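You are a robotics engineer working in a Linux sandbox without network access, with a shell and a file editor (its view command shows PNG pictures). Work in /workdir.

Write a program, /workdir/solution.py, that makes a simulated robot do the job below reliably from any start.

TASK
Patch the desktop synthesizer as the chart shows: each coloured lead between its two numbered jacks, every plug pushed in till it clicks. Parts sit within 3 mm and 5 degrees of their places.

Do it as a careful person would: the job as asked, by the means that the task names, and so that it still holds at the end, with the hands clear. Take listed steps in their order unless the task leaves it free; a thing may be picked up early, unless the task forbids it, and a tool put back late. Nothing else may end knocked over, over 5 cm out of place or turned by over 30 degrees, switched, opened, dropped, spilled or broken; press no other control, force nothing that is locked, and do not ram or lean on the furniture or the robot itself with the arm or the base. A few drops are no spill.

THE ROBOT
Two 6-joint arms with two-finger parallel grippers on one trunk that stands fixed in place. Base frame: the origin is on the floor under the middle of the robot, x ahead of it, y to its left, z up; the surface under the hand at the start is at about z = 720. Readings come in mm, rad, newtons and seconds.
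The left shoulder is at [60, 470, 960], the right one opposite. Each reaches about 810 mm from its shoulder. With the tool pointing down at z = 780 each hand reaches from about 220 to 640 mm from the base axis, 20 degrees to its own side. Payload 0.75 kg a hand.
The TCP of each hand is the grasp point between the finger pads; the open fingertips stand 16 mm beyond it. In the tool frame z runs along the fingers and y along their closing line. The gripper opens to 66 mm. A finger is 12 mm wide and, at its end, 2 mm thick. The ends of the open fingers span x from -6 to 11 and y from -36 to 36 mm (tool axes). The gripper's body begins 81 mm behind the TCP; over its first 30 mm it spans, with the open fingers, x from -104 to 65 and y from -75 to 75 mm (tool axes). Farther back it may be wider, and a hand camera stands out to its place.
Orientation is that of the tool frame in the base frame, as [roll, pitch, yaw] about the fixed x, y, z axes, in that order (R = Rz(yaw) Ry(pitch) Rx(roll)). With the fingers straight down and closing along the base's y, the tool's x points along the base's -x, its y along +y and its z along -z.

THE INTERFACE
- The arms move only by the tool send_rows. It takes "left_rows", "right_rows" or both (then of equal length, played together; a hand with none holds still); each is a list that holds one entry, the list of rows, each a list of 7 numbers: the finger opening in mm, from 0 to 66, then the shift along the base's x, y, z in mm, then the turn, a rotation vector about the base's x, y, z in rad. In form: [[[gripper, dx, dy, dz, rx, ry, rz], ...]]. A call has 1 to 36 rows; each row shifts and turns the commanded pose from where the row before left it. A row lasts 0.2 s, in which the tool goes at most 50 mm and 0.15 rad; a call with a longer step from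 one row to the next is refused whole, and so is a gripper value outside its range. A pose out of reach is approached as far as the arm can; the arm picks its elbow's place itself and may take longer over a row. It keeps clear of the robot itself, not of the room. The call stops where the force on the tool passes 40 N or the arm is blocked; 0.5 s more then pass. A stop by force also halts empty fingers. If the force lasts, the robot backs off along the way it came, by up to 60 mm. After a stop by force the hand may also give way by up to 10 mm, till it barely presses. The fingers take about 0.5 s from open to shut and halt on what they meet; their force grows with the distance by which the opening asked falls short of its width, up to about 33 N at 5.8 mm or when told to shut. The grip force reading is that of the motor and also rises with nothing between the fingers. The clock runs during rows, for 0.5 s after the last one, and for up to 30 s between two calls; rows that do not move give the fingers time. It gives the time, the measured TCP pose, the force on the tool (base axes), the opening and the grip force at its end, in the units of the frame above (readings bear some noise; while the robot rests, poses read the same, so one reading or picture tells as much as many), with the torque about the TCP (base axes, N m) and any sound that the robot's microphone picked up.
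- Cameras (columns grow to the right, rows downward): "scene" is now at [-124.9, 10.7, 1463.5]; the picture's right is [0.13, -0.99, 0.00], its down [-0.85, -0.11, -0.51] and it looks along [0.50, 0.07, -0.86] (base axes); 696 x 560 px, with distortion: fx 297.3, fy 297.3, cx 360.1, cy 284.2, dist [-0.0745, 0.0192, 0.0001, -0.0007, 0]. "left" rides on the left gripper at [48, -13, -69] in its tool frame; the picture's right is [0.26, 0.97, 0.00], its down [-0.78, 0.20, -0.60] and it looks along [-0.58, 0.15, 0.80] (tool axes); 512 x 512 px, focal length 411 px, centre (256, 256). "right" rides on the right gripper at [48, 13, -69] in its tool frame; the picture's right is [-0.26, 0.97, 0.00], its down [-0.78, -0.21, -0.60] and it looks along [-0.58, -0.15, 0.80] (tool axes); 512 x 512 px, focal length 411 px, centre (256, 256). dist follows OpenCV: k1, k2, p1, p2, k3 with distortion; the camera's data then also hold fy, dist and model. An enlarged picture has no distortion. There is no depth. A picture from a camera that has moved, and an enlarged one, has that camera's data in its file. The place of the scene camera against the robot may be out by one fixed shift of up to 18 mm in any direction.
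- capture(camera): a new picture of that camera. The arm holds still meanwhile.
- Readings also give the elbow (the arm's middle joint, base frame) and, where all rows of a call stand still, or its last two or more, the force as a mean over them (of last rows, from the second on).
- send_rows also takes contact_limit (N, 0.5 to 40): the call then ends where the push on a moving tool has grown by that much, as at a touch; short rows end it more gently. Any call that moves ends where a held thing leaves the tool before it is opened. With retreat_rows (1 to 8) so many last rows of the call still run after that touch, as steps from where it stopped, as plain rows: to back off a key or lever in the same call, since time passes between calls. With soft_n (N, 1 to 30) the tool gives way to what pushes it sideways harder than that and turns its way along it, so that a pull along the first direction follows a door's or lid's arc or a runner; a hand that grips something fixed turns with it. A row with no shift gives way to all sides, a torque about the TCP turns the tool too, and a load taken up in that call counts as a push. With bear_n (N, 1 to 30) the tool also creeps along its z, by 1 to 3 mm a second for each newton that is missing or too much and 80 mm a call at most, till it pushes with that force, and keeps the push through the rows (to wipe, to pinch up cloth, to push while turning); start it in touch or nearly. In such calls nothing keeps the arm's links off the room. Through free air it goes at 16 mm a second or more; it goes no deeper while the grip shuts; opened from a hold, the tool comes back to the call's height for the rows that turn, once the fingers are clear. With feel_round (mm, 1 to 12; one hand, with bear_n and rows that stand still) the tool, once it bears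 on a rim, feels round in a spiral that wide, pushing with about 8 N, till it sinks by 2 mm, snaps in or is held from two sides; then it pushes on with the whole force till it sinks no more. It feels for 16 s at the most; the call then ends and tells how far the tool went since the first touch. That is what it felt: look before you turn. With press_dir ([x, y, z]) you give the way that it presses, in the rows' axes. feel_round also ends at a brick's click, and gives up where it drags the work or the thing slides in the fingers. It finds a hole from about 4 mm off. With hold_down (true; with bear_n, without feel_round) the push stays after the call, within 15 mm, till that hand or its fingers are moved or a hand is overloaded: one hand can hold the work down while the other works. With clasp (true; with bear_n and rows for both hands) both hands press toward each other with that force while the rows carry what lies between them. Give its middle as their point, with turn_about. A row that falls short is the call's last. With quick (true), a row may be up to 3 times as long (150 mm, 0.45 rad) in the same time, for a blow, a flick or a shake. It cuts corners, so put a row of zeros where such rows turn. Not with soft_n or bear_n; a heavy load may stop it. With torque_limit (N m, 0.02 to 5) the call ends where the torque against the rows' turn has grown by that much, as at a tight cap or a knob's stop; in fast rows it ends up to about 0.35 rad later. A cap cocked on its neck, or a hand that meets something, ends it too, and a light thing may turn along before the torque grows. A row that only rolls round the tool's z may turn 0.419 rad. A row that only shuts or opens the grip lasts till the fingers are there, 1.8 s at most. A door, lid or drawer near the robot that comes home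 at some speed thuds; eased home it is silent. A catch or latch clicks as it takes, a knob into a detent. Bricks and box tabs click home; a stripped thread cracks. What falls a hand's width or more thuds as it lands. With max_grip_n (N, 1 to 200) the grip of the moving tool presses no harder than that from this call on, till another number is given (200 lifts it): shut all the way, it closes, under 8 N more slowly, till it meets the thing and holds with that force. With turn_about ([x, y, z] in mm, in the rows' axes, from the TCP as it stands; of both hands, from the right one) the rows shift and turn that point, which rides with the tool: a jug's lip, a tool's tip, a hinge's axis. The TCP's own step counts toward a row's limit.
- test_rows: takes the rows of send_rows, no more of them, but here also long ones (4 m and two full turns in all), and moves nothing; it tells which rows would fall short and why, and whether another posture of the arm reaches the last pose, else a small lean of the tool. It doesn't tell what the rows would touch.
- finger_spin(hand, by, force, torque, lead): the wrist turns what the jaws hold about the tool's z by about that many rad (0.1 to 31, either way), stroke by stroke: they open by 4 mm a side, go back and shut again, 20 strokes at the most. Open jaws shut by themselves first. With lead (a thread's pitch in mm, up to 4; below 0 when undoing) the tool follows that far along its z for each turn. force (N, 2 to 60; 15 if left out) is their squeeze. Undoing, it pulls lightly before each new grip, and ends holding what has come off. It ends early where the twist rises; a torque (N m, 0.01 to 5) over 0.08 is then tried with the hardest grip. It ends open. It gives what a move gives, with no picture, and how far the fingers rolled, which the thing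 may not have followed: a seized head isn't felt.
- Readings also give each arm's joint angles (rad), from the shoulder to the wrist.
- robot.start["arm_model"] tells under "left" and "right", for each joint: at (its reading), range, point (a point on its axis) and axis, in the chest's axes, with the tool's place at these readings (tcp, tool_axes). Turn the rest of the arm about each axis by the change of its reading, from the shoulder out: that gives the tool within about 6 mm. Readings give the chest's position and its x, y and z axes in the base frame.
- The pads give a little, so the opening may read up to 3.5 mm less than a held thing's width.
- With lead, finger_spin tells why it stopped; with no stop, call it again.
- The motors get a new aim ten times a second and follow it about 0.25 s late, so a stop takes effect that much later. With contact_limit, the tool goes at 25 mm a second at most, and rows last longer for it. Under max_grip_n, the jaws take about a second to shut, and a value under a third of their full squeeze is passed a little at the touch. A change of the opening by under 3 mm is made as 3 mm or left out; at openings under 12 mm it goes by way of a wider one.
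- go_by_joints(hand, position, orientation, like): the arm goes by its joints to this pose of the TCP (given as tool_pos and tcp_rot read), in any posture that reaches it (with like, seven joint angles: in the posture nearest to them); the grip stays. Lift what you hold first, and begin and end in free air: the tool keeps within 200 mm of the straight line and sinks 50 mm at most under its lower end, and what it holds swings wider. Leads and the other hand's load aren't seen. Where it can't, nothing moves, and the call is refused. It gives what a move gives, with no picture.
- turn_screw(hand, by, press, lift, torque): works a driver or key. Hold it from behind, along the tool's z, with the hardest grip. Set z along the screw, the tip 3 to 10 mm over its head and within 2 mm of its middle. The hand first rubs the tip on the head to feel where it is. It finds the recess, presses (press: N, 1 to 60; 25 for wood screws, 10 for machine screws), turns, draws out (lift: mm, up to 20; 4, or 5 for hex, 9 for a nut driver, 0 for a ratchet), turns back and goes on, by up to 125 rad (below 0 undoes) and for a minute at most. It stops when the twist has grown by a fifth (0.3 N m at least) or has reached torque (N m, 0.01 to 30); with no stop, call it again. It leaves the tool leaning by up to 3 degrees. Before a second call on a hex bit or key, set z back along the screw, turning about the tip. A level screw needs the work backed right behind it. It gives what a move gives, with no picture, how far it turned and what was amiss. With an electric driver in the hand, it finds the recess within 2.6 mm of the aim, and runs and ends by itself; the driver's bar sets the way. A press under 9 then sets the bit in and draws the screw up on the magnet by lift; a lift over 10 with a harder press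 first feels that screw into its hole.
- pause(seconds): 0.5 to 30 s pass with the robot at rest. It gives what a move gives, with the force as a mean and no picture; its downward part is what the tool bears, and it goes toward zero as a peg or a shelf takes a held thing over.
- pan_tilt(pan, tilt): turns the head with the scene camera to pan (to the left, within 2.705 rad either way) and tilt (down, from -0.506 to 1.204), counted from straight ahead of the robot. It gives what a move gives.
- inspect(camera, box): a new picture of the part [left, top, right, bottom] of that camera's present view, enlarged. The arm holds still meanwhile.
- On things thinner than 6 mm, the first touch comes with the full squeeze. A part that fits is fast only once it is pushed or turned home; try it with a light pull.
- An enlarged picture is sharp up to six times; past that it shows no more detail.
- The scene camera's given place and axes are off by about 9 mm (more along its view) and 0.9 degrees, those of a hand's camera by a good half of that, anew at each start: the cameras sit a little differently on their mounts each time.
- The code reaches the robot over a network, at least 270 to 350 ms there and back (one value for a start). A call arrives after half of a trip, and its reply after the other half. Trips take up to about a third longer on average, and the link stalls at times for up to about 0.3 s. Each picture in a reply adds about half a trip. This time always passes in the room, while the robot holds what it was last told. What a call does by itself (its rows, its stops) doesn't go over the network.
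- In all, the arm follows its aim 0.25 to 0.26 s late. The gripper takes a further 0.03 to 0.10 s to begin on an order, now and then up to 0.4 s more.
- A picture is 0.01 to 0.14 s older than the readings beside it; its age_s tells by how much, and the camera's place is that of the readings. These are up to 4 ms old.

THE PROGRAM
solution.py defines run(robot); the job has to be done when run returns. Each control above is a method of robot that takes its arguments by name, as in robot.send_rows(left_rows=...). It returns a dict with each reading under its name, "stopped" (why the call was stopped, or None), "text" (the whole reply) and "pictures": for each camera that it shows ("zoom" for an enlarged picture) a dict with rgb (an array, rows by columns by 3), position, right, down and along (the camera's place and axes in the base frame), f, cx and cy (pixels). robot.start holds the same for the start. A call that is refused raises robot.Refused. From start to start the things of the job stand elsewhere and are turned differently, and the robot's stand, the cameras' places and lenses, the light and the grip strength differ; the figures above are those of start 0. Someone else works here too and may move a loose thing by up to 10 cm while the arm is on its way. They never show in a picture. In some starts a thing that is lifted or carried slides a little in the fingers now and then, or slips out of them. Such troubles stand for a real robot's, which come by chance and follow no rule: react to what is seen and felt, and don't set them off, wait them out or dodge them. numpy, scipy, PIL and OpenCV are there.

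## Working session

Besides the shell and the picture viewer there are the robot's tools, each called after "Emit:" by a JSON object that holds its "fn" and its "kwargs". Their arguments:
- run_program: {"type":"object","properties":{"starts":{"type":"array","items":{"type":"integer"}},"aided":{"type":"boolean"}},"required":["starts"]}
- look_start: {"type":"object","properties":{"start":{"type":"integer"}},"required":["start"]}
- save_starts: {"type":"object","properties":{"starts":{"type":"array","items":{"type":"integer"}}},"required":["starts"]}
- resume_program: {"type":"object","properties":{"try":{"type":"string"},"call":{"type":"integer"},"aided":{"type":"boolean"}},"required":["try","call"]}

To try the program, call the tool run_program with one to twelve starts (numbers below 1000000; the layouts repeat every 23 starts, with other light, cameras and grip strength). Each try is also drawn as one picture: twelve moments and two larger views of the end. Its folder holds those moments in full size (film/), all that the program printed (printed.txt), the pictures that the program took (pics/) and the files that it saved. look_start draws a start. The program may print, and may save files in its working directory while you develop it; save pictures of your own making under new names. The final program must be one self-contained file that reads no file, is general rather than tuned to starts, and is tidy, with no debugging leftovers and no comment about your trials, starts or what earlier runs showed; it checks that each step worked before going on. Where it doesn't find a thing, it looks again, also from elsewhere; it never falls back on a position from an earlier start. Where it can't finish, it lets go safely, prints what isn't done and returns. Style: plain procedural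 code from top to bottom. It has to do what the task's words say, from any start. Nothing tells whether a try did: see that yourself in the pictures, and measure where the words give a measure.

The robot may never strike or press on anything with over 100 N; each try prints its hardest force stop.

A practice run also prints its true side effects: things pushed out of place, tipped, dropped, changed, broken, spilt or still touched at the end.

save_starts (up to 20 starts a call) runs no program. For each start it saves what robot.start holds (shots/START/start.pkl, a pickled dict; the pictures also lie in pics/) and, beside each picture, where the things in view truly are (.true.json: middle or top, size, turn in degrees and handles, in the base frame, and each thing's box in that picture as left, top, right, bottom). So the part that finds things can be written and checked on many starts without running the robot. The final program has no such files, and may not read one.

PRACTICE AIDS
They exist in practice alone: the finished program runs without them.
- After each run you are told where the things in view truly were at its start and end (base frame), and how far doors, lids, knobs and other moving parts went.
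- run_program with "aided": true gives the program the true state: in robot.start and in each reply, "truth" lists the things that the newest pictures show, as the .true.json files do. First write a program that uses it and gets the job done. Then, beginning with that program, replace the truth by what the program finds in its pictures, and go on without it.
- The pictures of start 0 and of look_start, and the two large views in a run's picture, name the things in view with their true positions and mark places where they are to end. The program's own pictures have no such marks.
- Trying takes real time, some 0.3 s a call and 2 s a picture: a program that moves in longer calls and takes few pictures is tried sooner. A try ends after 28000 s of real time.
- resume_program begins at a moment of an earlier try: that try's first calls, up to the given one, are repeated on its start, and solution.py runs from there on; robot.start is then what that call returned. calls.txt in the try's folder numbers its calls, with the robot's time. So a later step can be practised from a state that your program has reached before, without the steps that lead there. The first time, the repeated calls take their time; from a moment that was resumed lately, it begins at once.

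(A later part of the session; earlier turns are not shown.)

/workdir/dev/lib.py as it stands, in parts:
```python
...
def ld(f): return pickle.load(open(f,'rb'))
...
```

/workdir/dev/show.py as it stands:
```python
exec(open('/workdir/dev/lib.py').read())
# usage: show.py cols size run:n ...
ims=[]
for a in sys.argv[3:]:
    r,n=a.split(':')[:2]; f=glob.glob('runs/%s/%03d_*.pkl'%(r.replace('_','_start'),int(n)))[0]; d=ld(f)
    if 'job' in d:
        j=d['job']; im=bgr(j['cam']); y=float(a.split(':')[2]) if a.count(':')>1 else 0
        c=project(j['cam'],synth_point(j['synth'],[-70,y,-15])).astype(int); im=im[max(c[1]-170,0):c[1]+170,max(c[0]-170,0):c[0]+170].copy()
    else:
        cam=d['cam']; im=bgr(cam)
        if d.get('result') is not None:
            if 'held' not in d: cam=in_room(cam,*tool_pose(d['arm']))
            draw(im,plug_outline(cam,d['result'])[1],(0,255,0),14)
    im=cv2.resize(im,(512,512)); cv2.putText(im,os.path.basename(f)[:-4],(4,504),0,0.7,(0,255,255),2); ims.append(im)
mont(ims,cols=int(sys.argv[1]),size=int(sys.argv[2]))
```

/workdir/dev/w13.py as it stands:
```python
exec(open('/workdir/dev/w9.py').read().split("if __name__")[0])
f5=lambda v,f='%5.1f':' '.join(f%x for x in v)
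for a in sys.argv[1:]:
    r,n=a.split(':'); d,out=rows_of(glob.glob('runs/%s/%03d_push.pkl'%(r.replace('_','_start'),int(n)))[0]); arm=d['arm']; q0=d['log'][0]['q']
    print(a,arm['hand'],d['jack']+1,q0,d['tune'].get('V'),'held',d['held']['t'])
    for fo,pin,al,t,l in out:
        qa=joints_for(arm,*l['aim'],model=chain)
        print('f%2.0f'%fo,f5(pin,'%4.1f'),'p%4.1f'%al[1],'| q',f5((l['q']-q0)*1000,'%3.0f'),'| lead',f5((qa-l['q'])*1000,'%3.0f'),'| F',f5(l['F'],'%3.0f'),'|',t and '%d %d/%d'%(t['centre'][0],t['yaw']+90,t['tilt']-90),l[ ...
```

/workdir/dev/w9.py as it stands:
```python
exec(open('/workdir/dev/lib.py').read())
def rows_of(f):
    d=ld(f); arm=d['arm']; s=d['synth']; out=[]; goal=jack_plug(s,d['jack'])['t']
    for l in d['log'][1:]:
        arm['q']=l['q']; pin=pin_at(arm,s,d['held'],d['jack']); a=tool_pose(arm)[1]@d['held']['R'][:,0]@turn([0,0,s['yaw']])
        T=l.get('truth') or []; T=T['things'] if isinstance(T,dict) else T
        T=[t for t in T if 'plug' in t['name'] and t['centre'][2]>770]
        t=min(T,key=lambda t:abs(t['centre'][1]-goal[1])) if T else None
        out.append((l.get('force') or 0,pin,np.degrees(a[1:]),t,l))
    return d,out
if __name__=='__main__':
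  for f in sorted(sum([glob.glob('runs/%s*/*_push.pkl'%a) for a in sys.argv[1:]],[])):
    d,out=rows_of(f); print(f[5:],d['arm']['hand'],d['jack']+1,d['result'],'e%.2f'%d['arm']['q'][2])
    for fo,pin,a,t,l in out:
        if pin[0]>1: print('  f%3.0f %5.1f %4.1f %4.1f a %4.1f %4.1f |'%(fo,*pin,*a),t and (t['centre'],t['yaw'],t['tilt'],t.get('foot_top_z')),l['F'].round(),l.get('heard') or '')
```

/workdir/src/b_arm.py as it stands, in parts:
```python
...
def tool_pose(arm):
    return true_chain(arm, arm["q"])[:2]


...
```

```bash
cd /workdir && grep -n -A24 "== blue 5" runs/034_start243/trace.txt | head -42 | cut -c1-260; echo ....; grep -n -B6 -A12 "== white 14 in_jack True" runs/034_start243/trace.txt | head -40 | cut -c1-260; echo; grep -n -A24 "== yellow 1 in_jack False" runs/034_start230/trace.txt | head -40 | cut -c1-260
```

```text
105:== blue 5 in_jack False [-70.6 272.  -24. ] y1 p0
106-  arm left (1, 0)
107-  see 13 [-71.4 272.6 -25.3] y0 p0 n0 d0.0 s1.00 f0.65 f0.64 f0.37 f0.52 f0.42 #68
108-  see 5 [-71.2 272.4 -25.3] y0 p1 n0 d0.0 s1.00 f0.80 f0.90 #69
109-  held w10.6 [ 1.7  0.  13.3] -> (array([ 2.8,  0.2, 12.2]), 20) s0.86 f0.84 f0.89 #70
110-  PUT DOWN [-71.1 180.1 -24. ] y0 p0
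111-survey True [ 516.6 -168.4  779. ] -0.62 t1743 call 381 #71
112- lead blue empty [5, 9] ['[-71.2 182.5 -24. ] y-19 p0 0.99', '[-73.1 209.2 -24. ] y21 p0 0.99'] {}
113:== blue 5 in_jack False [-73.1 209.2 -24. ] y21 p0
114-  arm right (1, 0)
115-  see 13 [-74.2 208.4 -23.7] y19 p-3 n4 d0.6 s1.00 f0.66 f0.66 f0.56 f0.48 f0.44 #72
116-  see 5 [-73.2 208.7 -24.7] y19 p0 n1 d0.0 s1.00 f0.81 f0.78 #73
117-  held w10.9 [ 1.5 -0.  13.5] -> (array([ 1.5, -0.1, 12.4]), 21) s0.92 f0.90 f0.25 #74
118-  held w10.9 [ 1.5 -0.1 12.4] -> (array([ 1.6, -0.1, 12.3]), 21) s0.92 f0.83 f0.84 #75
119-  look n4 d0.6 #76
120-  slide 1 home elbow 1.12 [-1.1  0.   1.4] w10.9 | 1.2 0.6 0.2 f0 F21 | 1.2 0.7 0.2 f0 F22 | 1.3 0.9 0.2 f2 F28 | 6.9 0.4 0.6 f5 F5 | 8.1 0.5 2.0 f3 F14 | 8.6 0.7 1.9 f5 F6 | 8.9 0.4 1.9 f6 F14 | 9.7 0.7 1.3 f8 F8 | 12.7 0.7 1.3 f9 F19 snap | 12.8 0.3 1.2 
121-survey True [ 516.6 -168.4  779. ] -0.62 t1920 call 417 #78
122- lead blue empty [9] ['[-54.  153.6 -24. ] y87 p0 0.99'] {}
123-== blue 9 in_jack False [-54.  153.6 -24. ] y87 p0
124-  arm right (1, 0)
125-  see 13 None n2 d1.7 s0.46 f0.14 f0.18 f0.16 f0.18 f0.16 #79
126-survey True [ 516.6 -168.4  779. ] -0.62 t1937 call 422 #80
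127- lead blue empty [9] ['[-54.  153.7 -24. ] y87 p0 0.99'] {}
128-== blue 9 in_jack False [-54.  153.7 -24. ] y87 p0
129-  arm right (1, 0)
130-  see 13 None n2 d2.1 s0.48 f0.13 f0.11 f0.13 f0.12 f0.11 #81
131-survey True [ 516.6 -168.4  779. ] -0.62 t1954 call 427 #82
132- lead blue empty [9] ['[-54.  153.9 -24. ] y88 p0 0.99'] {}
133-== blue 9 in_jack False [-54.  153.9 -24. ] y88 p0
134-  mount [ 43.6  15.3 -67.2] 0.95
135-  view 3 d11.9 #83
136-  view 4 d3.0 #84
137-  view 4 d2.8 #85
....
202-  held w10.6 [ 0.6  0.  12.8] -> (array([ 0.7, -0.1, 12.3]), 19) s0.90 f0.85 f0.87 #118
203-  held w10.6 [ 0.7 -0.1 12.3] -> (array([ 0.8, -0.1, 12.1]), 19) s0.93 f0.81 f0.83 #119
204-  look n3 d0.9 #120
205-  slide 1 home elbow 1.92 [-1.1 -0.9 -0.2] w10.6 | 0.6 -0.8 -1.0 f0 F12 | 2.6 -0.4 0.0 f0 F11 | 3.9 -0.1 -0.1 f1 F14 | 5.0 0.0 -0.1 f2 F2 | 6.7 -0.2 -0.0 f3 F3 | 8.6 -0.1 -0.2 f4 F2 | 8.7 0.1 -0.2 f4 F5 | 9.3 -0.2 -0.4 f7 F8 | 9.7 -0.2 -0.3 f8 F8 | 10.0 -0
206-survey True [ 516.6 -168.4  779. ] -0.62 t2752 call 598 #122
207- lead white empty [] [] {14: '[ -16.5 -154.     0. ] y-6 p0'}
208:== white 14 in_jack True [ -16.5 -154.     0. ] y-6 p0
209-  arm right (1, 0)
210-  see 13 [ -13.7 -154.     0.5] y0 p0 n3 d1.4 s0.90 f0.73 #123
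211-  see 5 [ -13.4 -153.5    0.5] y0 p0 n1 d0.0 s0.94 f0.86 f0.85 #124
212-  held w10.6 [-0.4  0.  11.8] -> (array([-0.3,  0. , 12.2]), 25) s0.90 f0.81 f0.64 #125
213-  slide 1 stuck elbow 1.97 [13.7  0.5  0. ] w10.6 | 13.5 0.6 0.1 f0 F2 | 13.7 0.7 -0.1 f3 F3 | 13.8 0.7 -0.1 f5 F3 | 13.8 0.7 -0.1 f8 F9 | 14.1 0.7 -0.1 f11 F9 | 14.2 0.4 -0.1 f13 F8 | 14.3 0.4 0.0 f15 F11 | 14.6 0.4 -0.1 f17 F14 | 14.6 0.5 -0.0 f19 F16 | 
214-survey True [ 520.  -169.6  779. ] 0.04 t2909 call 625 #127
215- lead orange empty [] [] {13: '[ -16.1 -126.     0. ] y0 p0'}
216-== orange 13 in_jack True [ -16.1 -126.     0. ] y0 p0
217-  arm right (1, 0)
218-  see 13 [ -16.1 -125.8    2.1] y0 p1 n2 d0.4 s0.82 f0.69 #128
219-  see 5 [ -15.  -125.6    0.6] y0 p2 n2 d0.5 s0.78 f0.74 f0.69 #129
220-  held w12.3 [-0.3  0.  12.4] -> None  #130
--
283-  see 5 [ -12.4 -125.9   -0.3] y1 p0 n1 d0.0 s0.91 f0.36 f0.33 f0.62 f0.51 f0.39 f0.28 f0.53 f0.25 f0.22 f0.26 #168
284-  held w10.6 [-0.2  0.  12.7] -> (array([-1.2,  0.1, 13.6]), 18) s0.71 f0.46 f0.41 f0.42 f0.39 f0.48 f0.26 f0.14 f0.36 f0.23 f0.27 #169
285-  slide 1 stuck elbow 1.65 [15.7  0.9 -0.7] w10.6 | 15.6 0.9 -0.7 f0 F1 | 15.6 0.8 -0.7 f3 F5 | 15.8 0.8 -0.8 f5 F7 | 15.8 0.8 -0.9 f8 F5 | 15.8 0.8 -0.8 f11 F6 | 15.9 0.7 -0.9 f13 F19 | 16.0 0.8 -1.0 f15 F8 | 16.1 0.9 -0.9 f17 F16 | 16.2 1.0 -0.9 f19 F13 
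286-survey True [ 529.1 -173.1  779. ] 2.29 t4508 call 839 #171
287- lead orange empty [] [] {13: '[ -11.7 -124.5    0. ] y4 p0'}
288- lead white empty [] [] {14: '[ -12.5 -154.8    0. ] y-4 p0'}
289:== white 14 in_jack True [ -12.5 -154.8    0. ] y-4 p0
290-  mount [ 43.7  15.3 -67.4] 0.92
291-  view 2 d12.7 #172
292-  view 4 d7.2 #173
293-  view 2 d2.0 #174
294-  view 2 d2.9 #175
295-  view 5 d1.4 #176
296-calibrate right True [0.48, 0.25, 0.74, 0.45, 0.09] [-14.6  -0.1  -3.4]
297-  arm right (1, 1)
298-  see 13 [ -13.3 -153.5    0.3] y-1 p0 n3 d1.6 s1.00 f0.75 #177
299-  see 5 [ -13.2 -153.4   -0.3] y-1 p1 n1 d0.0 s0.86 f0.80 f0.80 #178
300-  held w10.6 [ 0.6 -0.  10.9] -> (array([ 0.5, -0. , 10.6]), 19) s0.79 f0.71 f0.30 #179
301-  slide 1 stuck elbow 1.74 [13.8 -0.1  0.5] w10.6 | 13.8 0.1 0.1 f0 F4 | 13.9 0.2 0.0 f3 F5 | 14.0 0.2 0.0 f5 F3 | 14.1 0.3 0.1 f8 F10 | 14.1 0.3 0.0 f11 F9 | 14.4 0.0 -0.1 f13 F12 | 14.5 0.0 0.1 f15 F13 | 16.3 -0.4 0.8 f17 F19 | 17.4 -0.5 1.1 f15 F11 | 16
302-survey True [ 531.2 -173.7  779. ] 2.80 t4692 call 880 #181

154:== yellow 1 in_jack False [-72.  392.3 -24. ] y2 p0
155-  arm left (1, 0)
156-  see 13 [-76.8 394.1 -21.9] y-1 p-3 n0 d0.0 s1.00 f0.70 #101
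157-  see 5 [-76.5 393.7 -22.4] y0 p-3 n0 d0.0 s1.00 f0.86 f0.76 #102
158-  held w10.6 [ 1.3  0.  15.1] -> (array([-0.1,  0.1, 15.8]), 30) s0.76 f0.78 f0.82 #103
159-  held w10.6 [-0.1  0.1 15.8] -> (array([ 0. ,  0. , 15.6]), 30) s0.73 f0.85 f0.23 #104
160-  look n4 d3.4 #105
161-  slide 1 home elbow 2.20 [-1.8  0.   0.9] w10.6 | 0.3 -0.1 0.2 f0 F9 | 2.6 0.1 -0.2 f0 F12 | 3.5 0.1 -0.3 f0 F13 | 3.8 0.7 0.4 f1 F3 | 5.6 0.3 -0.3 f4 F3 | 8.3 0.2 -0.4 f4 F5 | 8.6 0.2 -0.3 f4 F4 | 8.9 0.3 -0.5 f6 F7 | 9.3 0.6 0.8 f8 F5 | 9.7 0.4 0.8 f10 
162-  MOVE FAILED [ 300.  430. 1030.]
163-survey True [427.   31.8 773.1] 0.52 t2867 call 610 #107
164- lead yellow empty [1, 2] ['[-63.5 311.2 -24. ] y63 p0 1.00', '[-97.4 249.9 -24. ] y44 p0 0.66'] {}
165-== yellow 2 in_jack False [-97.4 249.9 -24. ] y44 p0
166-  arm left (1, 0)
167-  see 13 [-91.7 262.8 -24. ] y55 p0 n0 d0.0 s0.62 f0.15 f0.12 f0.16 f0.19 f0.16 #108
168-  see 5 [-87.8 260.6 -24. ] y47 p0 n0 d0.0 s0.59 f0.23 f0.17 f0.19 f0.19 f0.25 f0.19 f0.19 f0.17 f0.24 f0.24 #109
169-  held w1.9 [ 1.  0. 13.] -> None  #110
170-  MOVE FAILED [ 300.  430. 1030.]
171-survey True [427.   31.8 773.1] 0.52 t2925 call 625 #111
172- lead yellow empty [2] ['[-123.5  227.2  -24. ] y-131 p0 0.91'] {1: '[-22.1 209.1   0. ] y-2 p0'}
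173-== yellow 1 in_jack True [-22.1 209.1   0. ] y-2 p0
174-  arm left (1, 0)
175-  see 13 [-16.5 210.1   1.7] y2 p-12 n4 d1.1 s0.91 f0.55 f0.40 f0.32 f0.61 f0.25 #112
176-  see 5 [-14.7 210.5   0.4] y0 p-3 n1 d0.0 s0.94 f0.63 f0.75 #113
177-  held w10.6 [ 0.2  0.  10.9] -> (array([-0.1,  0.1, 11.9]), 22) s0.77 f0.70 f0.27 #114
178-  slide 1 stuck elbow 2.06 [13.4  0.4 -1.2] w10.6 | 13.3 0.4 -0.9 f0 F3 | 13.3 0.3 -0.9 f3 F5 | 13.4 0.4 -0.7 f6 F5 | 13.6 0.3 -0.6 f8 F6 | 13.6 0.2 -0.3 f11 F7 | 14.0 0.4 -0.3 f13 F11 | 14.7 0.4 -0.2 f15 F14 | 15.6 0.3 -0.1 f15 F14 | 23.1 1.9 0.8 f15 F10 
--
741:== yellow 1 in_jack False [-119.8  171.2  -24. ] y-129 p0
742-  arm left (1, 2)
743-  MOVE FAILED [368.  249.8 819.4]
744-  MOVE FAILED [ 300.  430. 1030.]
745-survey True [459.8  40.3 773.1] -6.19 t8676 call 1850 #367
746- lead orange empty [] [] {10: '[-10.1 -41.2   0. ] y3 p0'}
747- lead green empty [] [] {7: '[-13.2  41.3   0. ] y0 p0'}
748- lead red empty [] [] {3: '[-10.5 154.1   0. ] y0 p0', 6: '[-10.8  69.3   0. ] y-6 p0'}
749- lead blue empty [] [] {5: '[-10.9  97.2   0. ] y-4 p0', 9: '[-10.2 -14.8   0. ] y-6 p0'}
750- lead yellow empty [1] ['[-119.8  171.2  -24. ] y-129 p0 0.83'] {2: '[-23.5 182.    0. ] y-5 p0'}
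751:== yellow 1 in_jack False [-119.8  171.2  -24. ] y-129 p0
752-  arm left (1, 2)
753-  MOVE FAILED [368.  249.8 819.4]
754-  MOVE FAILED [ 300.  430. 1030.]
```

```bash
cd /workdir && sed -i 's/d\[.tune.\].get(.V.),//' dev/w13.py && python3 dev/w13.py 034_239:70 034_239:75 034_239:85 034_239:95 | cut -c1-170; python3 dev/show.py 4 400 034_239:69 034_239:72 034_239:73 034_239:74 034_239:76:0 034_243:78:100 034_243:79 034_243:122:-150
```

```text
034_239:70 right 9 [ 0.79  0.82  1.23 -0.29  0.85  1.05] held [ 1.54 -0.08 14.1 ]
f 0  0.7  1.0  0.9 p 0.3 | q  -2   6 -10   1   3  -4 | lead   1  21 -48  -0  30   1 | F  -8  -8   3 | 500 0/1 
f 1  2.1  1.0  0.2 p 0.1 | q  -4  13 -22   5  11  -8 | lead  -4  19 -46  -1  26  -0 | F -12 -12   3 | 502 0/1 
f 2  3.4  1.1 -0.1 p-0.3 | q  -7  19 -36  15  21 -18 | lead  -9  14 -39 -12  18   6 | F -17 -14   4 | 503 -1/0 
f 3  4.3  0.9  0.1 p 0.2 | q  -6  18 -30   4  13  -3 | lead -16   4 -39  -8  18  -4 | F   3   7  -1 | 504 -1/1 
f 5  7.0  0.8 -0.3 p 0.4 | q -11  20 -32   7   4 -17 | lead -23   3 -44 -12  27   2 | F   0   4  -2 | 506 0/2 
f 4  7.4  0.9  0.1 p 0.2 | q -12  23 -41  10  13 -21 | lead -21   5 -46  -7  27   0 | F  -1   6   1 | 507 -1/0 
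f 6  7.9  0.8  0.2 p 0.1 | q -12  26 -47  12  19 -22 | lead -31   3 -45 -10  21  -1 | F  -8  -2  -1 | 507 -1/0 
f 7  8.3  0.8  0.3 p-0.3 | q -15  28 -54  21  26 -33 | lead -38   2 -43 -21  15   9 | F  -8   1  -2 | 507 -1/-1 
f 9  8.9  0.6  0.8 p 0.3 | q -12  26 -49   7  20 -21 | lead -51   4 -49 -15  17   1 | F -17  -7  -4 | 508 -1/-1 
f10 10.0  0.9  0.3 p 0.0 | q -15  32 -61  15  27 -20 | lead -56   1 -44 -22  12  -3 | F -10   0  -1 | 509 -2/0 
f10 10.2  1.0  0.3 p-0.0 | q -16  32 -61  17  26 -32 | lead -55   3 -48 -21  13   2 | F  -5   5   1 | 509 -1/0 
f12 10.6  1.0 -0.4 p-0.1 | q -16  36 -67  19  30 -32 | lead -69  -1 -45 -29   6   3 | F -14   0  -0 | 509 -1/0 
f14 11.7  1.0 -0.6 p 0.2 | q -16  37 -66  12  25 -23 | lead -80  -3 -48 -27   9  -5 | F -18  -2  -1 | 510 -1/1 
f14 12.5  1.1 -0.8 p 0.1 | q -17  41 -75  14  32 -28 | lead -80  -5 -45 -25   6  -8 | F -12   5   3 | 510 -1/1 
f15 12.5  1.0 -0.7 p-0.1 | q -19  40 -74  22  30 -35 | lead -83  -3 -50 -31  10  -6 | F -11   7   1 | 510 -1/1 
f17 12.8  0.9 -0.6 p-0.1 | q -20  41 -76  21  33 -38 | lead -94  -7 -48 -37   4  -3 | F -16   2  -0 | 510 -1/0 
f19 12.3  1.0 -0.3 p-0.2 | q -19  40 -75  22  34 -39 | lead  -0  -0   0   0  -0  -0 | F  -4  -4   2 | 510 -1/0 
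f19 12.2  1.0 -0.3 p-0.2 | q -19  39 -75  22  33 -38 | lead  -0   0  -1   0   0  -0 | F  -3  -3   1 | 510 -1/0 
034_239:75 right 9 [ 0.76  0.77  1.41 -0.35  0.55  1.16] held [-0.11 -0.   11.87]
f 0 11.7  1.1  1.8 p 1.1 | q  -5   4 -21  50  30 -53 | lead   0  -1   3   2   0   2 | F   4   4  -1 | 510 0/-1 
f 3 11.8  1.0  1.6 p 0.5 | q  -7   7 -30  68  42 -69 | lead -16  -2   2  -5  -5   7 | F   4   5  -2 | 510 -1/-2 
f 6 12.1  1.3  1.2 p 0.3 | q  -8   9 -35  77  44 -72 | lead -32  -3  -0 -11  -6   5 | F  -7  -2   2 | 510 -1/-2 
f 8 12.1  1.4  0.7 p 0.4 | q  -8   9 -32  72  39 -64 | lead -46  -3  -8  -6  -0  -7 | F  -7   2   1 | 510 -2/-1 
f11 12.3  1.2  0.7 p 0.3 | q  -9  10 -35  78  42 -73 | lead -61  -5 -10  -8  -3  -6 | F -14  -3  -1 | 510 -1/-1 
f13 12.4  1.3  0.6 p 0.1 | q -10  11 -38  86  46 -80 | lead -72  -6 -11 -14  -6  -3 | F -14  -0  -0 | 510 -1/-1 
f15 12.5  1.1  0.7 p-0.0 | q  -9  13 -44  84  55 -79 | lead -85  -9  -8 -15 -16  -5 | F -16  -2  -1 | 510 -1/-1 
f17 12.9  1.2  0.5 p 0.2 | q -10  12 -39  79  46 -71 | lead -96 -10 -14 -14 -10 -13 | F -10   8   1 | 510 -1/-1 
f19 13.0  1.3  0.3 p 0.0 | q -12  13 -41  88  47 -83 | lead -106 -11 -16 -21 -11  -8 | F -23  -2  -1 | 511 -1/-1 
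f21 13.2  1.3  0.1 p 0.1 | q -12  13 -40  90  45 -90 | lead -117 -13 -19 -26 -10  -1 | F -23  -1  -0 | 511 -1/-1 
f23 13.8  1.2 -0.1 p 0.1 | q -11  16 -44  83  48 -75 | lead -118 -16 -19 -20 -13 -13 | F -16   4  -4 | 511 -2/0 
f24 14.2  1.4 -0.0 p-0.1 | q -13  16 -48  93  50 -85 | lead -117 -18 -19 -25 -14 -12 | F -22   1  -3 | 511 -2/-1 
f26 14.5  1.5  0.1 p-0.1 | q -14  17 -48  96  49 -92 | lead -117 -20 -21 -29 -17  -7 | F -13   8  -2 | 511 -2/-1 
f28 13.6  1.5  0.8 p-0.1 | q -12  14 -47  93  53 -89 | lead  -1  -1  -3  11  10  -9 | F   2   0  -4 | 511 -2/-1 
034_239:85 right 9 [ 0.78  0.86  1.16 -0.26  0.89  1.  ] held [-0.54  0.04 12.59]
f 0  9.6 -0.3  1.9 p 1.6 | q  -6  10 -27  28  33 -34 | lead   3  -2  -2   3   2   1 | F   2   2   1 | 511 -1/-2 
f 3  9.9 -0.3  1.8 p 0.9 | q -12  10 -31  49  36 -66 | lead -12  -1 -10  -6   6   8 | F  -7  -4  -2 | 511 0/-2 
f 5  9.8  0.1  0.7 p 0.3 | q -13  19 -48  59  53 -70 | lead -27  -8  -3 -11  -4   3 | F -11  -5  -2 | 511 0/0 
f 8 10.1  0.0  0.8 p 0.3 | q -13  19 -50  59  54 -71 | lead -44 -12  -5 -15  -6  -4 | F  -1   8   0 | 511 0/-1 
f10 10.1 -0.1  0.6 p 0.2 | q -16  16 -45  66  48 -83 | lead -55 -11 -14 -22  -0   1 | F  -5   6  -2 | 511 0/-1 
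f12 10.5 -0.3  0.9 p 0.2 | q -17  15 -43  66  46 -91 | lead -66 -11 -19 -25   2   7 | F -11   1  -6 | 511 1/-1 
f14 10.5 -0.5  0.9 p-0.0 | q -17  19 -51  68  56 -90 | lead -76 -14 -18 -29  -5   8 | F -23  -8  -8 | 511 1/-2 
f16 10.9 -0.3  0.7 p-0.0 | q -17  21 -56  68  58 -80 | lead -87 -19 -16 -35  -9  -1 | F -17  -1  -3 | 511 0/-2 
f18 11.0 -0.3  0.7 p 0.0 | q -17  20 -53  67  56 -90 | lead -98 -20 -20 -37  -9   5 | F -17   1  -8 | 511 0/-2 
f20 11.0 -0.4  0.8 p-0.0 | q -18  20 -54  68  57 -88 | lead -109 -21 -22 -43 -10   4 | F -32 -11  -7 | 511 0/-2 
f22 11.3 -0.3  0.8 p-0.1 | q -18  21 -55  70  56 -87 | lead -108 -24 -23 -47 -12   3 | F -18   2  -7 | 511 0/-2 
f24 10.5  0.0  1.4 p-0.3 | q -16  24 -64  70  70 -85 | lead   0  -0   0  -0  -0   0 | F  -3  -2   1 | 511 0/-2 
f24 10.5  0.0  1.4 p-0.3 | q -16  24 -64  70  70 -85 | lead   0   0   0   0   0   0 | F  -3  -2   1 | 511 0/-2 
034_239:95 right 9 [ 0.81  0.84  1.23 -0.42  0.81  1.17] held [-0.6   0.06 12.61]
f 0  9.8  0.1 -0.7 p-0.8 | q   3 -10  30 -32 -34  24 | lead   1  -3  -4   4  -1  -8 | F   3   6   4 | 511 -1/1 
f 3  9.8  0.0 -0.7 p-0.5 | q   1 -16  45 -38 -52  19 | lead -15  -5  -6  -7  -2  -5 | F  -0   4   0 | 511 0/2 
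f 6 10.0 -0.0 -0.8 p-0.4 | q   2 -17  47 -43 -55  18 | lead -32 -10  -2 -16 -10  -3 | F  -5   2   1 | 511 0/2 
f 8 10.2  0.1 -0.9 p-0.1 | q   1 -20  57 -48 -68  15 | lead -44 -10  -8 -20  -5   1 | F  -4   8   1 | 511 1/2 
f11 10.1 -0.0 -0.7 p 0.1 | q   1 -23  64 -54 -76  14 | lead -57  -9 -17 -21   2   2 | F -13  -1  -1 | 511 1/2 
f13 10.2 -0.2 -0.8 p-0.0 | q   1 -20  57 -53 -68  18 | lead -68 -13 -14 -26  -5   1 | F -17  -5  -4 | 511 1/2 
f15 10.4 -0.0 -0.8 p-0.0 | q   1 -19  56 -52 -67  18 | lead -80 -15 -14 -30  -6   2 | F -19  -3  -2 | 511 1/1 
f17 10.8  0.2 -1.0 p-0.2 | q   1 -16  48 -48 -60  23 | lead -91 -21  -9 -39 -14  -4 | F -15   5   1 | 511 0/1 
f19 10.7  0.0 -0.8 p 0.1 | q   0 -21  60 -54 -73  14 | lead -102 -18 -19 -38  -6   1 | F -20  -2  -5 | 512 1/1 
f21 10.9 -0.2 -0.7 p 0.1 | q   0 -20  59 -56 -72  16 | lead -113 -20 -22 -40  -5   1 | F -20  -0  -4 | 512 1/1 
f23 11.0 -0.3  0.4 p-0.1 | q  -0 -20  52 -47 -61   8 | lead -113 -21 -20 -48 -16   8 | F -25  -5  -5 | 512 0/-1 
f25 11.3 -0.0  0.4 p 0.1 | q  -0 -21  57 -53 -71  27 | lead -113 -20 -26 -47 -10  -8 | F -20   3  -3 | 512 -1/-1 
f27 11.0  0.3  1.2 p 0.2 | q   2 -22  56 -57 -68  35 | lead   3  -3  -9   5  11 -14 | F  -2  -3   2 | 512 -1/-1 
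```

View /workdir/pics/v.png

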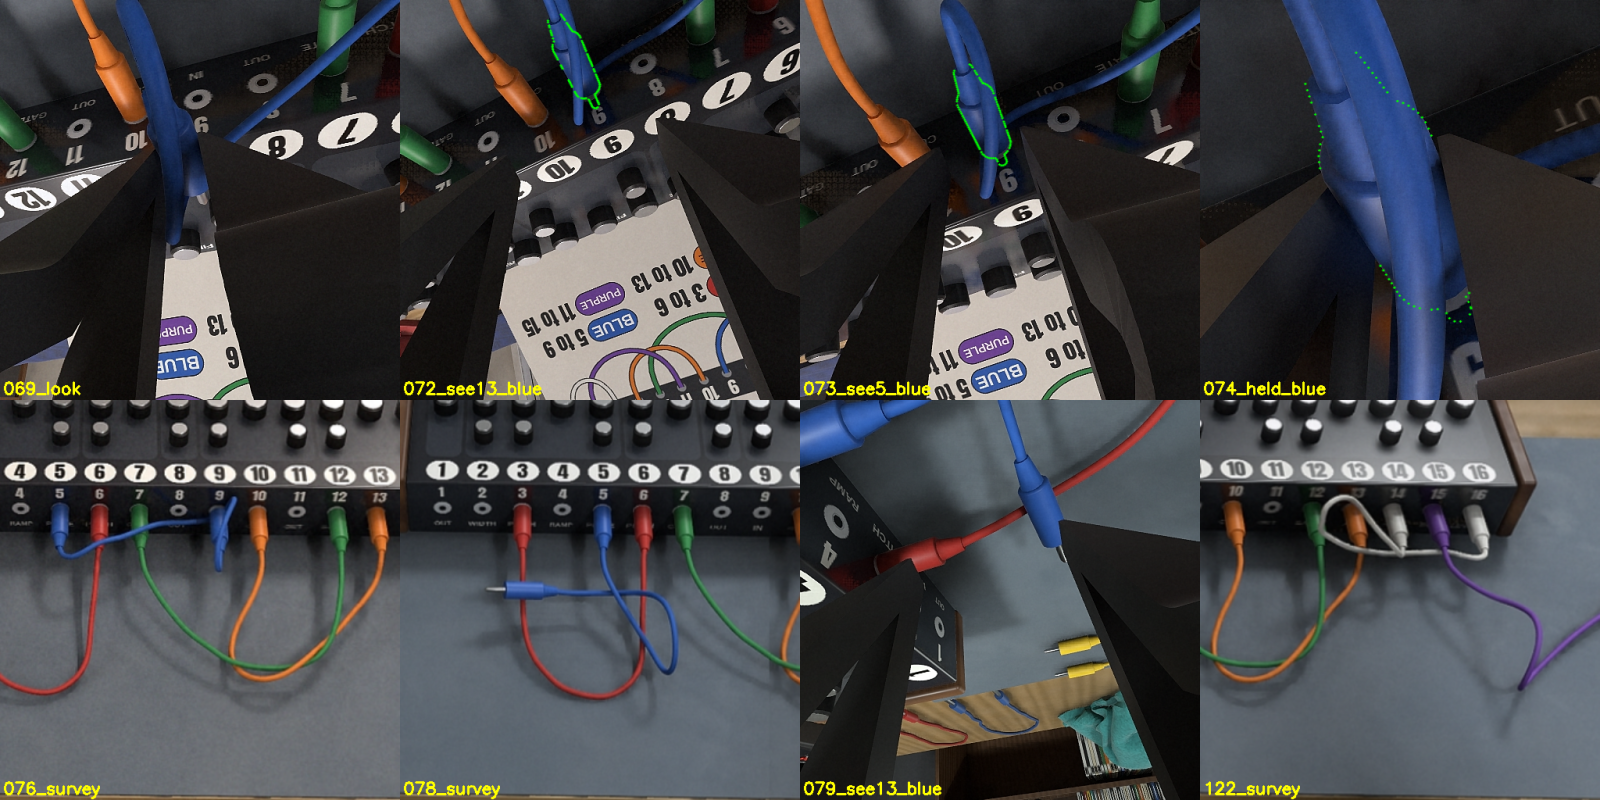

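```bash
cd /workdir && cat dev/lib.py && cat > /tmp/a1.py <<'EOF'
exec(open('/workdir/dev/lib.py').read())
np.set_printoptions(precision=2,suppress=True,linewidth=200)
for f in sorted(glob.glob('runs/034_start230/*.pkl'))[98:114]:
    d=ld(f)
    if 'arm' in d: print(os.path.basename(f),d['arm']['q'],tool_pose(d['arm'])[0])
print(d['arm']['range'].T, d['arm']['at'])
# min |q4| over all pushes
for f in sorted(glob.glob('runs/034_start2*/*push.pkl')):
    d=ld(f); q=d['arm']['q']
    if (q[4]<0.3 or np.abs(q[[3,5]]).max()>2.2) and ('230' not in f or int(os.path.basename(f)[:3])<110): print(f,d['arm']['hand'],d['jack']+1,q,d['result'])
EOF
python3 /tmp/a1.py; python3 dev/show.py 3 520 034_230:11:300 034_230:107:250 034_230:100:250 034_231:114:100 034_233:109:-100 034_237:109:0
```

```text
import glob,pickle,os,sys
os.environ['OMP_NUM_THREADS']='1'
_src=open('/workdir/src/_head.py').read()+''.join(open(f).read()+'\n\n' for f in sorted(glob.glob('/workdir/src/[a-y]_*.py')))
open('/tmp/all_src.py','w').write(_src)
exec(compile(_src,'/tmp/all_src.py','exec'))
np.set_printoptions(precision=2,suppress=True,linewidth=200)
sys.path.insert(0,'/workdir/dev')
from mont import mont
def draw(im,p,col=(0,255,0),r=10):
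    for q in np.asarray(p).reshape(-1,2):
        if np.all(np.abs(q)<5000): cv2.circle(im,(int(round(q[0]*16)),int(round(q[1]*16))),r,col,-1,cv2.LINE_AA,4)
def bgr(cam): return np.ascontiguousarray(cam['rgb'][:,:,::-1])
def ld(f): return pickle.load(open(f,'rb'))
import json
from PIL import Image
def pic(path):
    d=json.load(open(path+'.json')); d['rgb']=np.array(Image.open(path+'.png').convert('RGB')); return d
class Replay:
    "stands in for the robot in find_job, from the pictures of a run"
    def __init__(s,run): s.files=[f[:-4] for f in sorted(glob.glob(run+'/pics/*.png')) if not os.path.basename(f).startswith('000')]
    def pan_tilt(s,**k): pass
    def _n(s,name):
        f=s.files.pop(0); assert f.endswith(name),(f,name); return {'pictures':{name:pic(f)}}
    def capture(s,camera): return s._n(camera)
    def inspect(s,camera,box): return s._n('zoom')
099_push.pkl [ 0.97  0.79  1.3  -0.33  0.9   1.18] [410.06 -36.94 785.87]
101_see13_yellow.pkl [ 0.06 -0.11  2.77  2.03  0.15 -1.84] [320.53 430.62 825.66]
102_see5_yellow.pkl [ 0.05  0.11  2.75  2.57  0.29 -2.42] [328.37 427.4  788.59]
103_held_yellow.pkl [ 0.07  0.26  2.7   2.79  0.37 -2.62] [341.65 427.16 764.21]
104_held_yellow.pkl [ 0.76  0.19  2.15  2.38 -0.49 -1.72] [399.16 240.97 856.52]
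105_look.pkl [ 0.76  0.19  2.15  2.38 -0.49 -1.72] [400.75 237.93 856.28]
106_push.pkl [ 0.76  0.39  2.15  2.05 -0.41 -1.36] [405.98 241.89 787.87]
108_see13_yellow.pkl [ 0.91  0.22  2.18  2.64 -0.83 -1.04] [312.15 259.49 827.41]
109_see5_yellow.pkl [ 0.83  0.34  2.18  2.61 -0.77 -0.91] [325.16 285.31 786.73]
110_held_yellow.pkl [ 0.8   0.4   2.21  2.53 -0.65 -0.93] [330.86 292.46 761.31]
112_see13_yellow.pkl [ 0.74  0.19  2.11  2.73 -0.58 -2.08] [378.4  236.65 849.28]
113_see5_yellow.pkl [ 0.72  0.33  2.08  2.65 -0.52 -1.95] [394.39 241.01 809.17]
114_held_yellow.pkl [ 0.69  0.41  2.06  2.61 -0.44 -1.94] [407.43 241.57 783.79]
[[-3.05 -1.82  0.03 -3.05 -1.83 -3.05]
 [ 3.05  1.22  3.11  3.05  2.2   3.05]] [0.7  0.1  1.4  0.   1.66 0.7 ]
runs/034_start230/106_push.pkl left 1 [ 0.76  0.39  2.15  2.05 -0.41 -1.36] home
runs/034_start237/080_push.pkl right 16 [ 0.31  0.29  2.29 -0.45  0.28  0.62] home
runs/034_start243/126_push.pkl right 14 [ 0.34  0.49  1.95 -0.08  0.25  0.34] stuck
runs/034_start243/150_push.pkl right 13 [ 0.48  0.53  1.95 -1.3   0.27  1.55] stuck
```

View /workdir/pics/v.png

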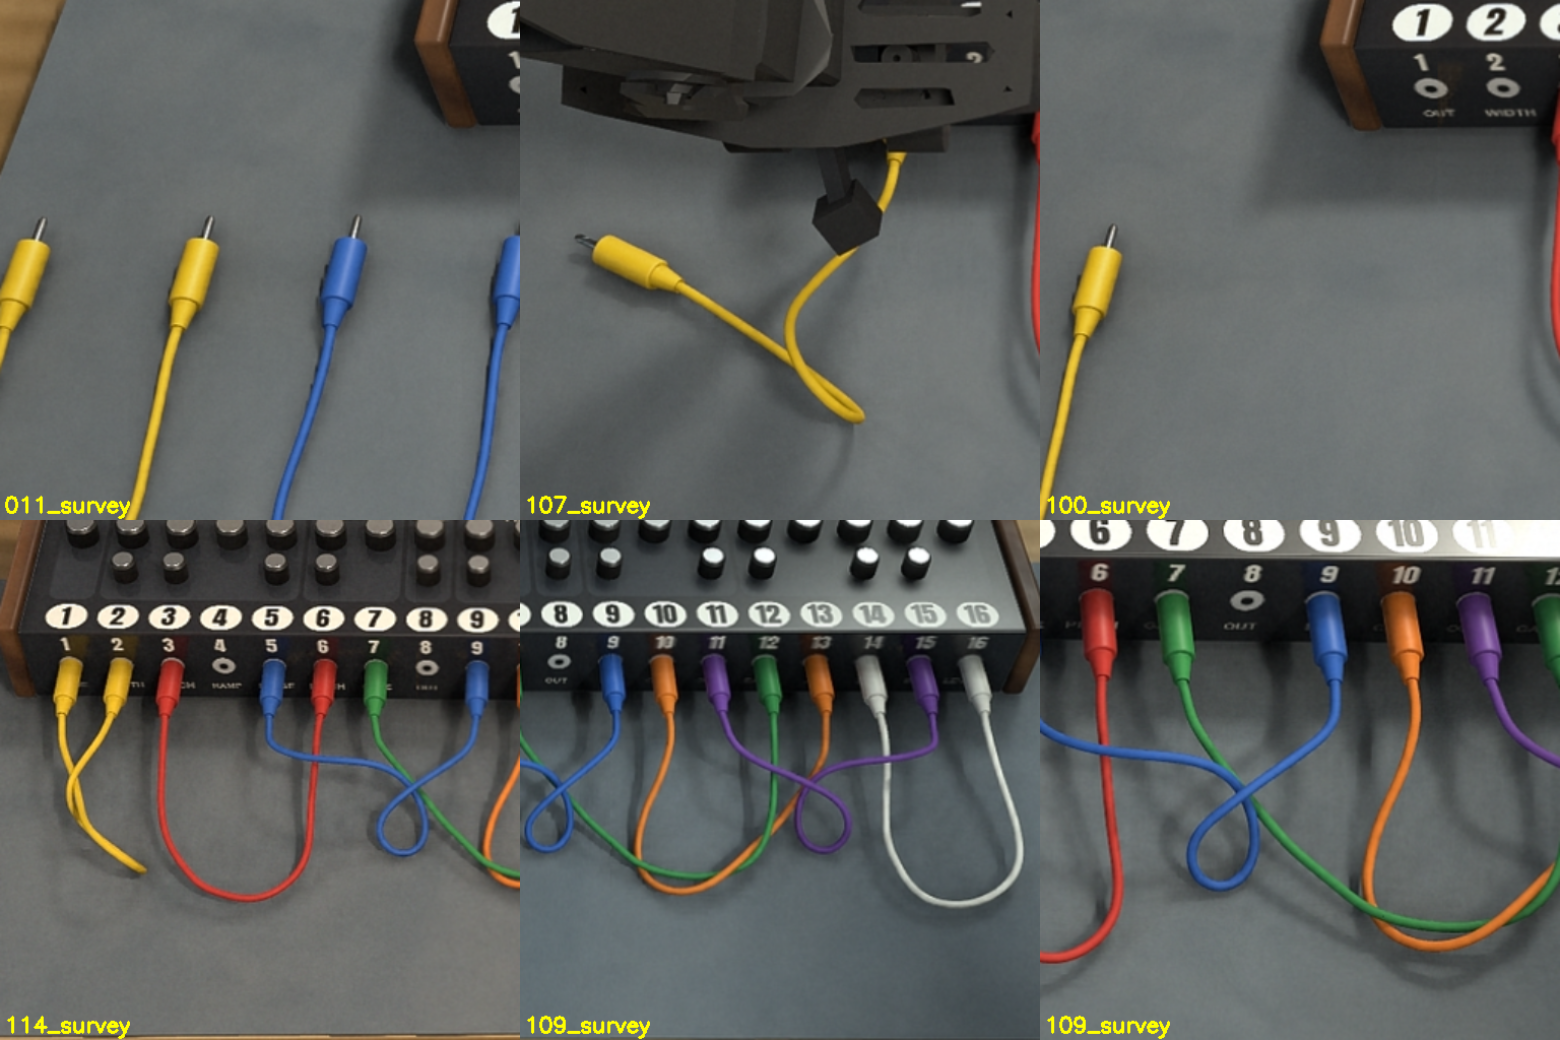

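```bash
cd /workdir && grep -h "lead white" runs/034_start2*/trace.txt | cut -c1-200 | head -30; python3 dev/show.py 3 520 034_243:11:-240 034_243:18:-240 034_243:25:-240
```

```text
 lead white empty [14, 16] ['[ -69.5 -208.6  -24. ] y0 p0 0.85', '[ -70.  -272.6  -24. ] y0 p0 0.84'] {}
 lead white empty [14, 16] ['[ -71.4 -208.7  -24. ] y0 p0 0.85', '[ -71.3 -272.7  -24. ] y0 p0 0.85'] {}
 lead white empty [16] ['[ -65.4 -266.2  -24. ] y-40 p0 0.91'] {}
 lead white empty [14, 16] ['[ -69.6 -272.2  -24. ] y-1 p0 0.93', '[ -70. -209.  -24.] y-1 p0 0.92'] {}
 lead white empty [14, 16] ['[ -70.4 -272.2  -24. ] y-1 p0 0.93', '[ -70.7 -208.8  -24. ] y-1 p0 0.92'] {}
 lead white empty [16] ['[ -63.8 -267.7  -24. ] y-41 p0 0.95'] {}
 lead white empty [14, 16] ['[ -68.8 -209.9  -24. ] y1 p0 0.86', '[ -65.4 -274.1  -24. ] y-1 p0 0.81'] {}
 lead white empty [14, 16] ['[ -70.1 -209.9  -24. ] y1 p0 0.87', '[ -68.2 -274.   -24. ] y-2 p0 0.81'] {}
 lead white empty [16] ['[ -66.2 -267.4  -24. ] y-39 p0 0.90'] {}
 lead white empty [14, 16] ['[ -68.  -209.9  -24. ] y-4 p0 0.75', '[ -68.8 -273.9  -24. ] y-4 p0 0.70'] {}
 lead white empty [14, 16] ['[ -70.3 -208.6  -24. ] y1 p0 0.77', '[ -68.7 -273.9  -24. ] y-4 p0 0.75'] {}
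 lead white empty [16] ['[ -65.6 -266.6  -24. ] y-42 p0 0.87'] {}
 lead white empty [14, 16] ['[ -66.3 -209.9  -24. ] y0 p0 0.84', '[ -62.5 -273.9  -24. ] y0 p0 0.84'] {}
 lead white empty [14, 16] ['[ -73.2 -210.1  -24. ] y0 p0 0.88', '[ -66.1 -274.1  -24. ] y0 p0 0.83'] {}
 lead white empty [16] ['[ -66.7 -266.7  -24. ] y-40 p0 0.90'] {}
 lead white empty [14, 16] ['[ -69.  -210.1  -24. ] y1 p0 0.73'] {}
 lead white empty [14, 16] ['[ -69.4 -210.1  -24. ] y1 p0 0.70'] {}
 lead white empty [14] ['[ -60.5 -274.6  -24. ] y-19 p0 0.77'] {}
 lead white empty [] [] {14: '[ -16.5 -154.     0. ] y-6 p0'}
 lead white empty [] [] {14: '[ -12.5 -154.8    0. ] y-4 p0'}
 lead white empty [] [] {14: '[ -16.8 -154.     0. ] y-6 p0'}
 lead white empty [] [] {14: '[ -15.2 -154.5    0. ] y-6 p0'}
 lead white empty [] [] {14: '[ -17.1 -154.     0. ] y-6 p0'}
 lead white empty [] [] {14: '[ -17. -154.    0.] y-6 p0'}
 lead white empty [] [] {14: '[ -16.5 -154.     0. ] y-7 p0'}
 lead white empty [] [] {14: '[ -16.6 -154.     0. ] y-6 p0'}
 lead white empty [] [] {14: '[ -14.6 -155.1    0. ] y-8 p0'}
 lead white empty [] [] {14: '[ -14.  -154.9    0. ] y-6 p0'}
 lead white empty [] [] {14: '[ -14.  -154.9    0. ] y-6 p0'}
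```

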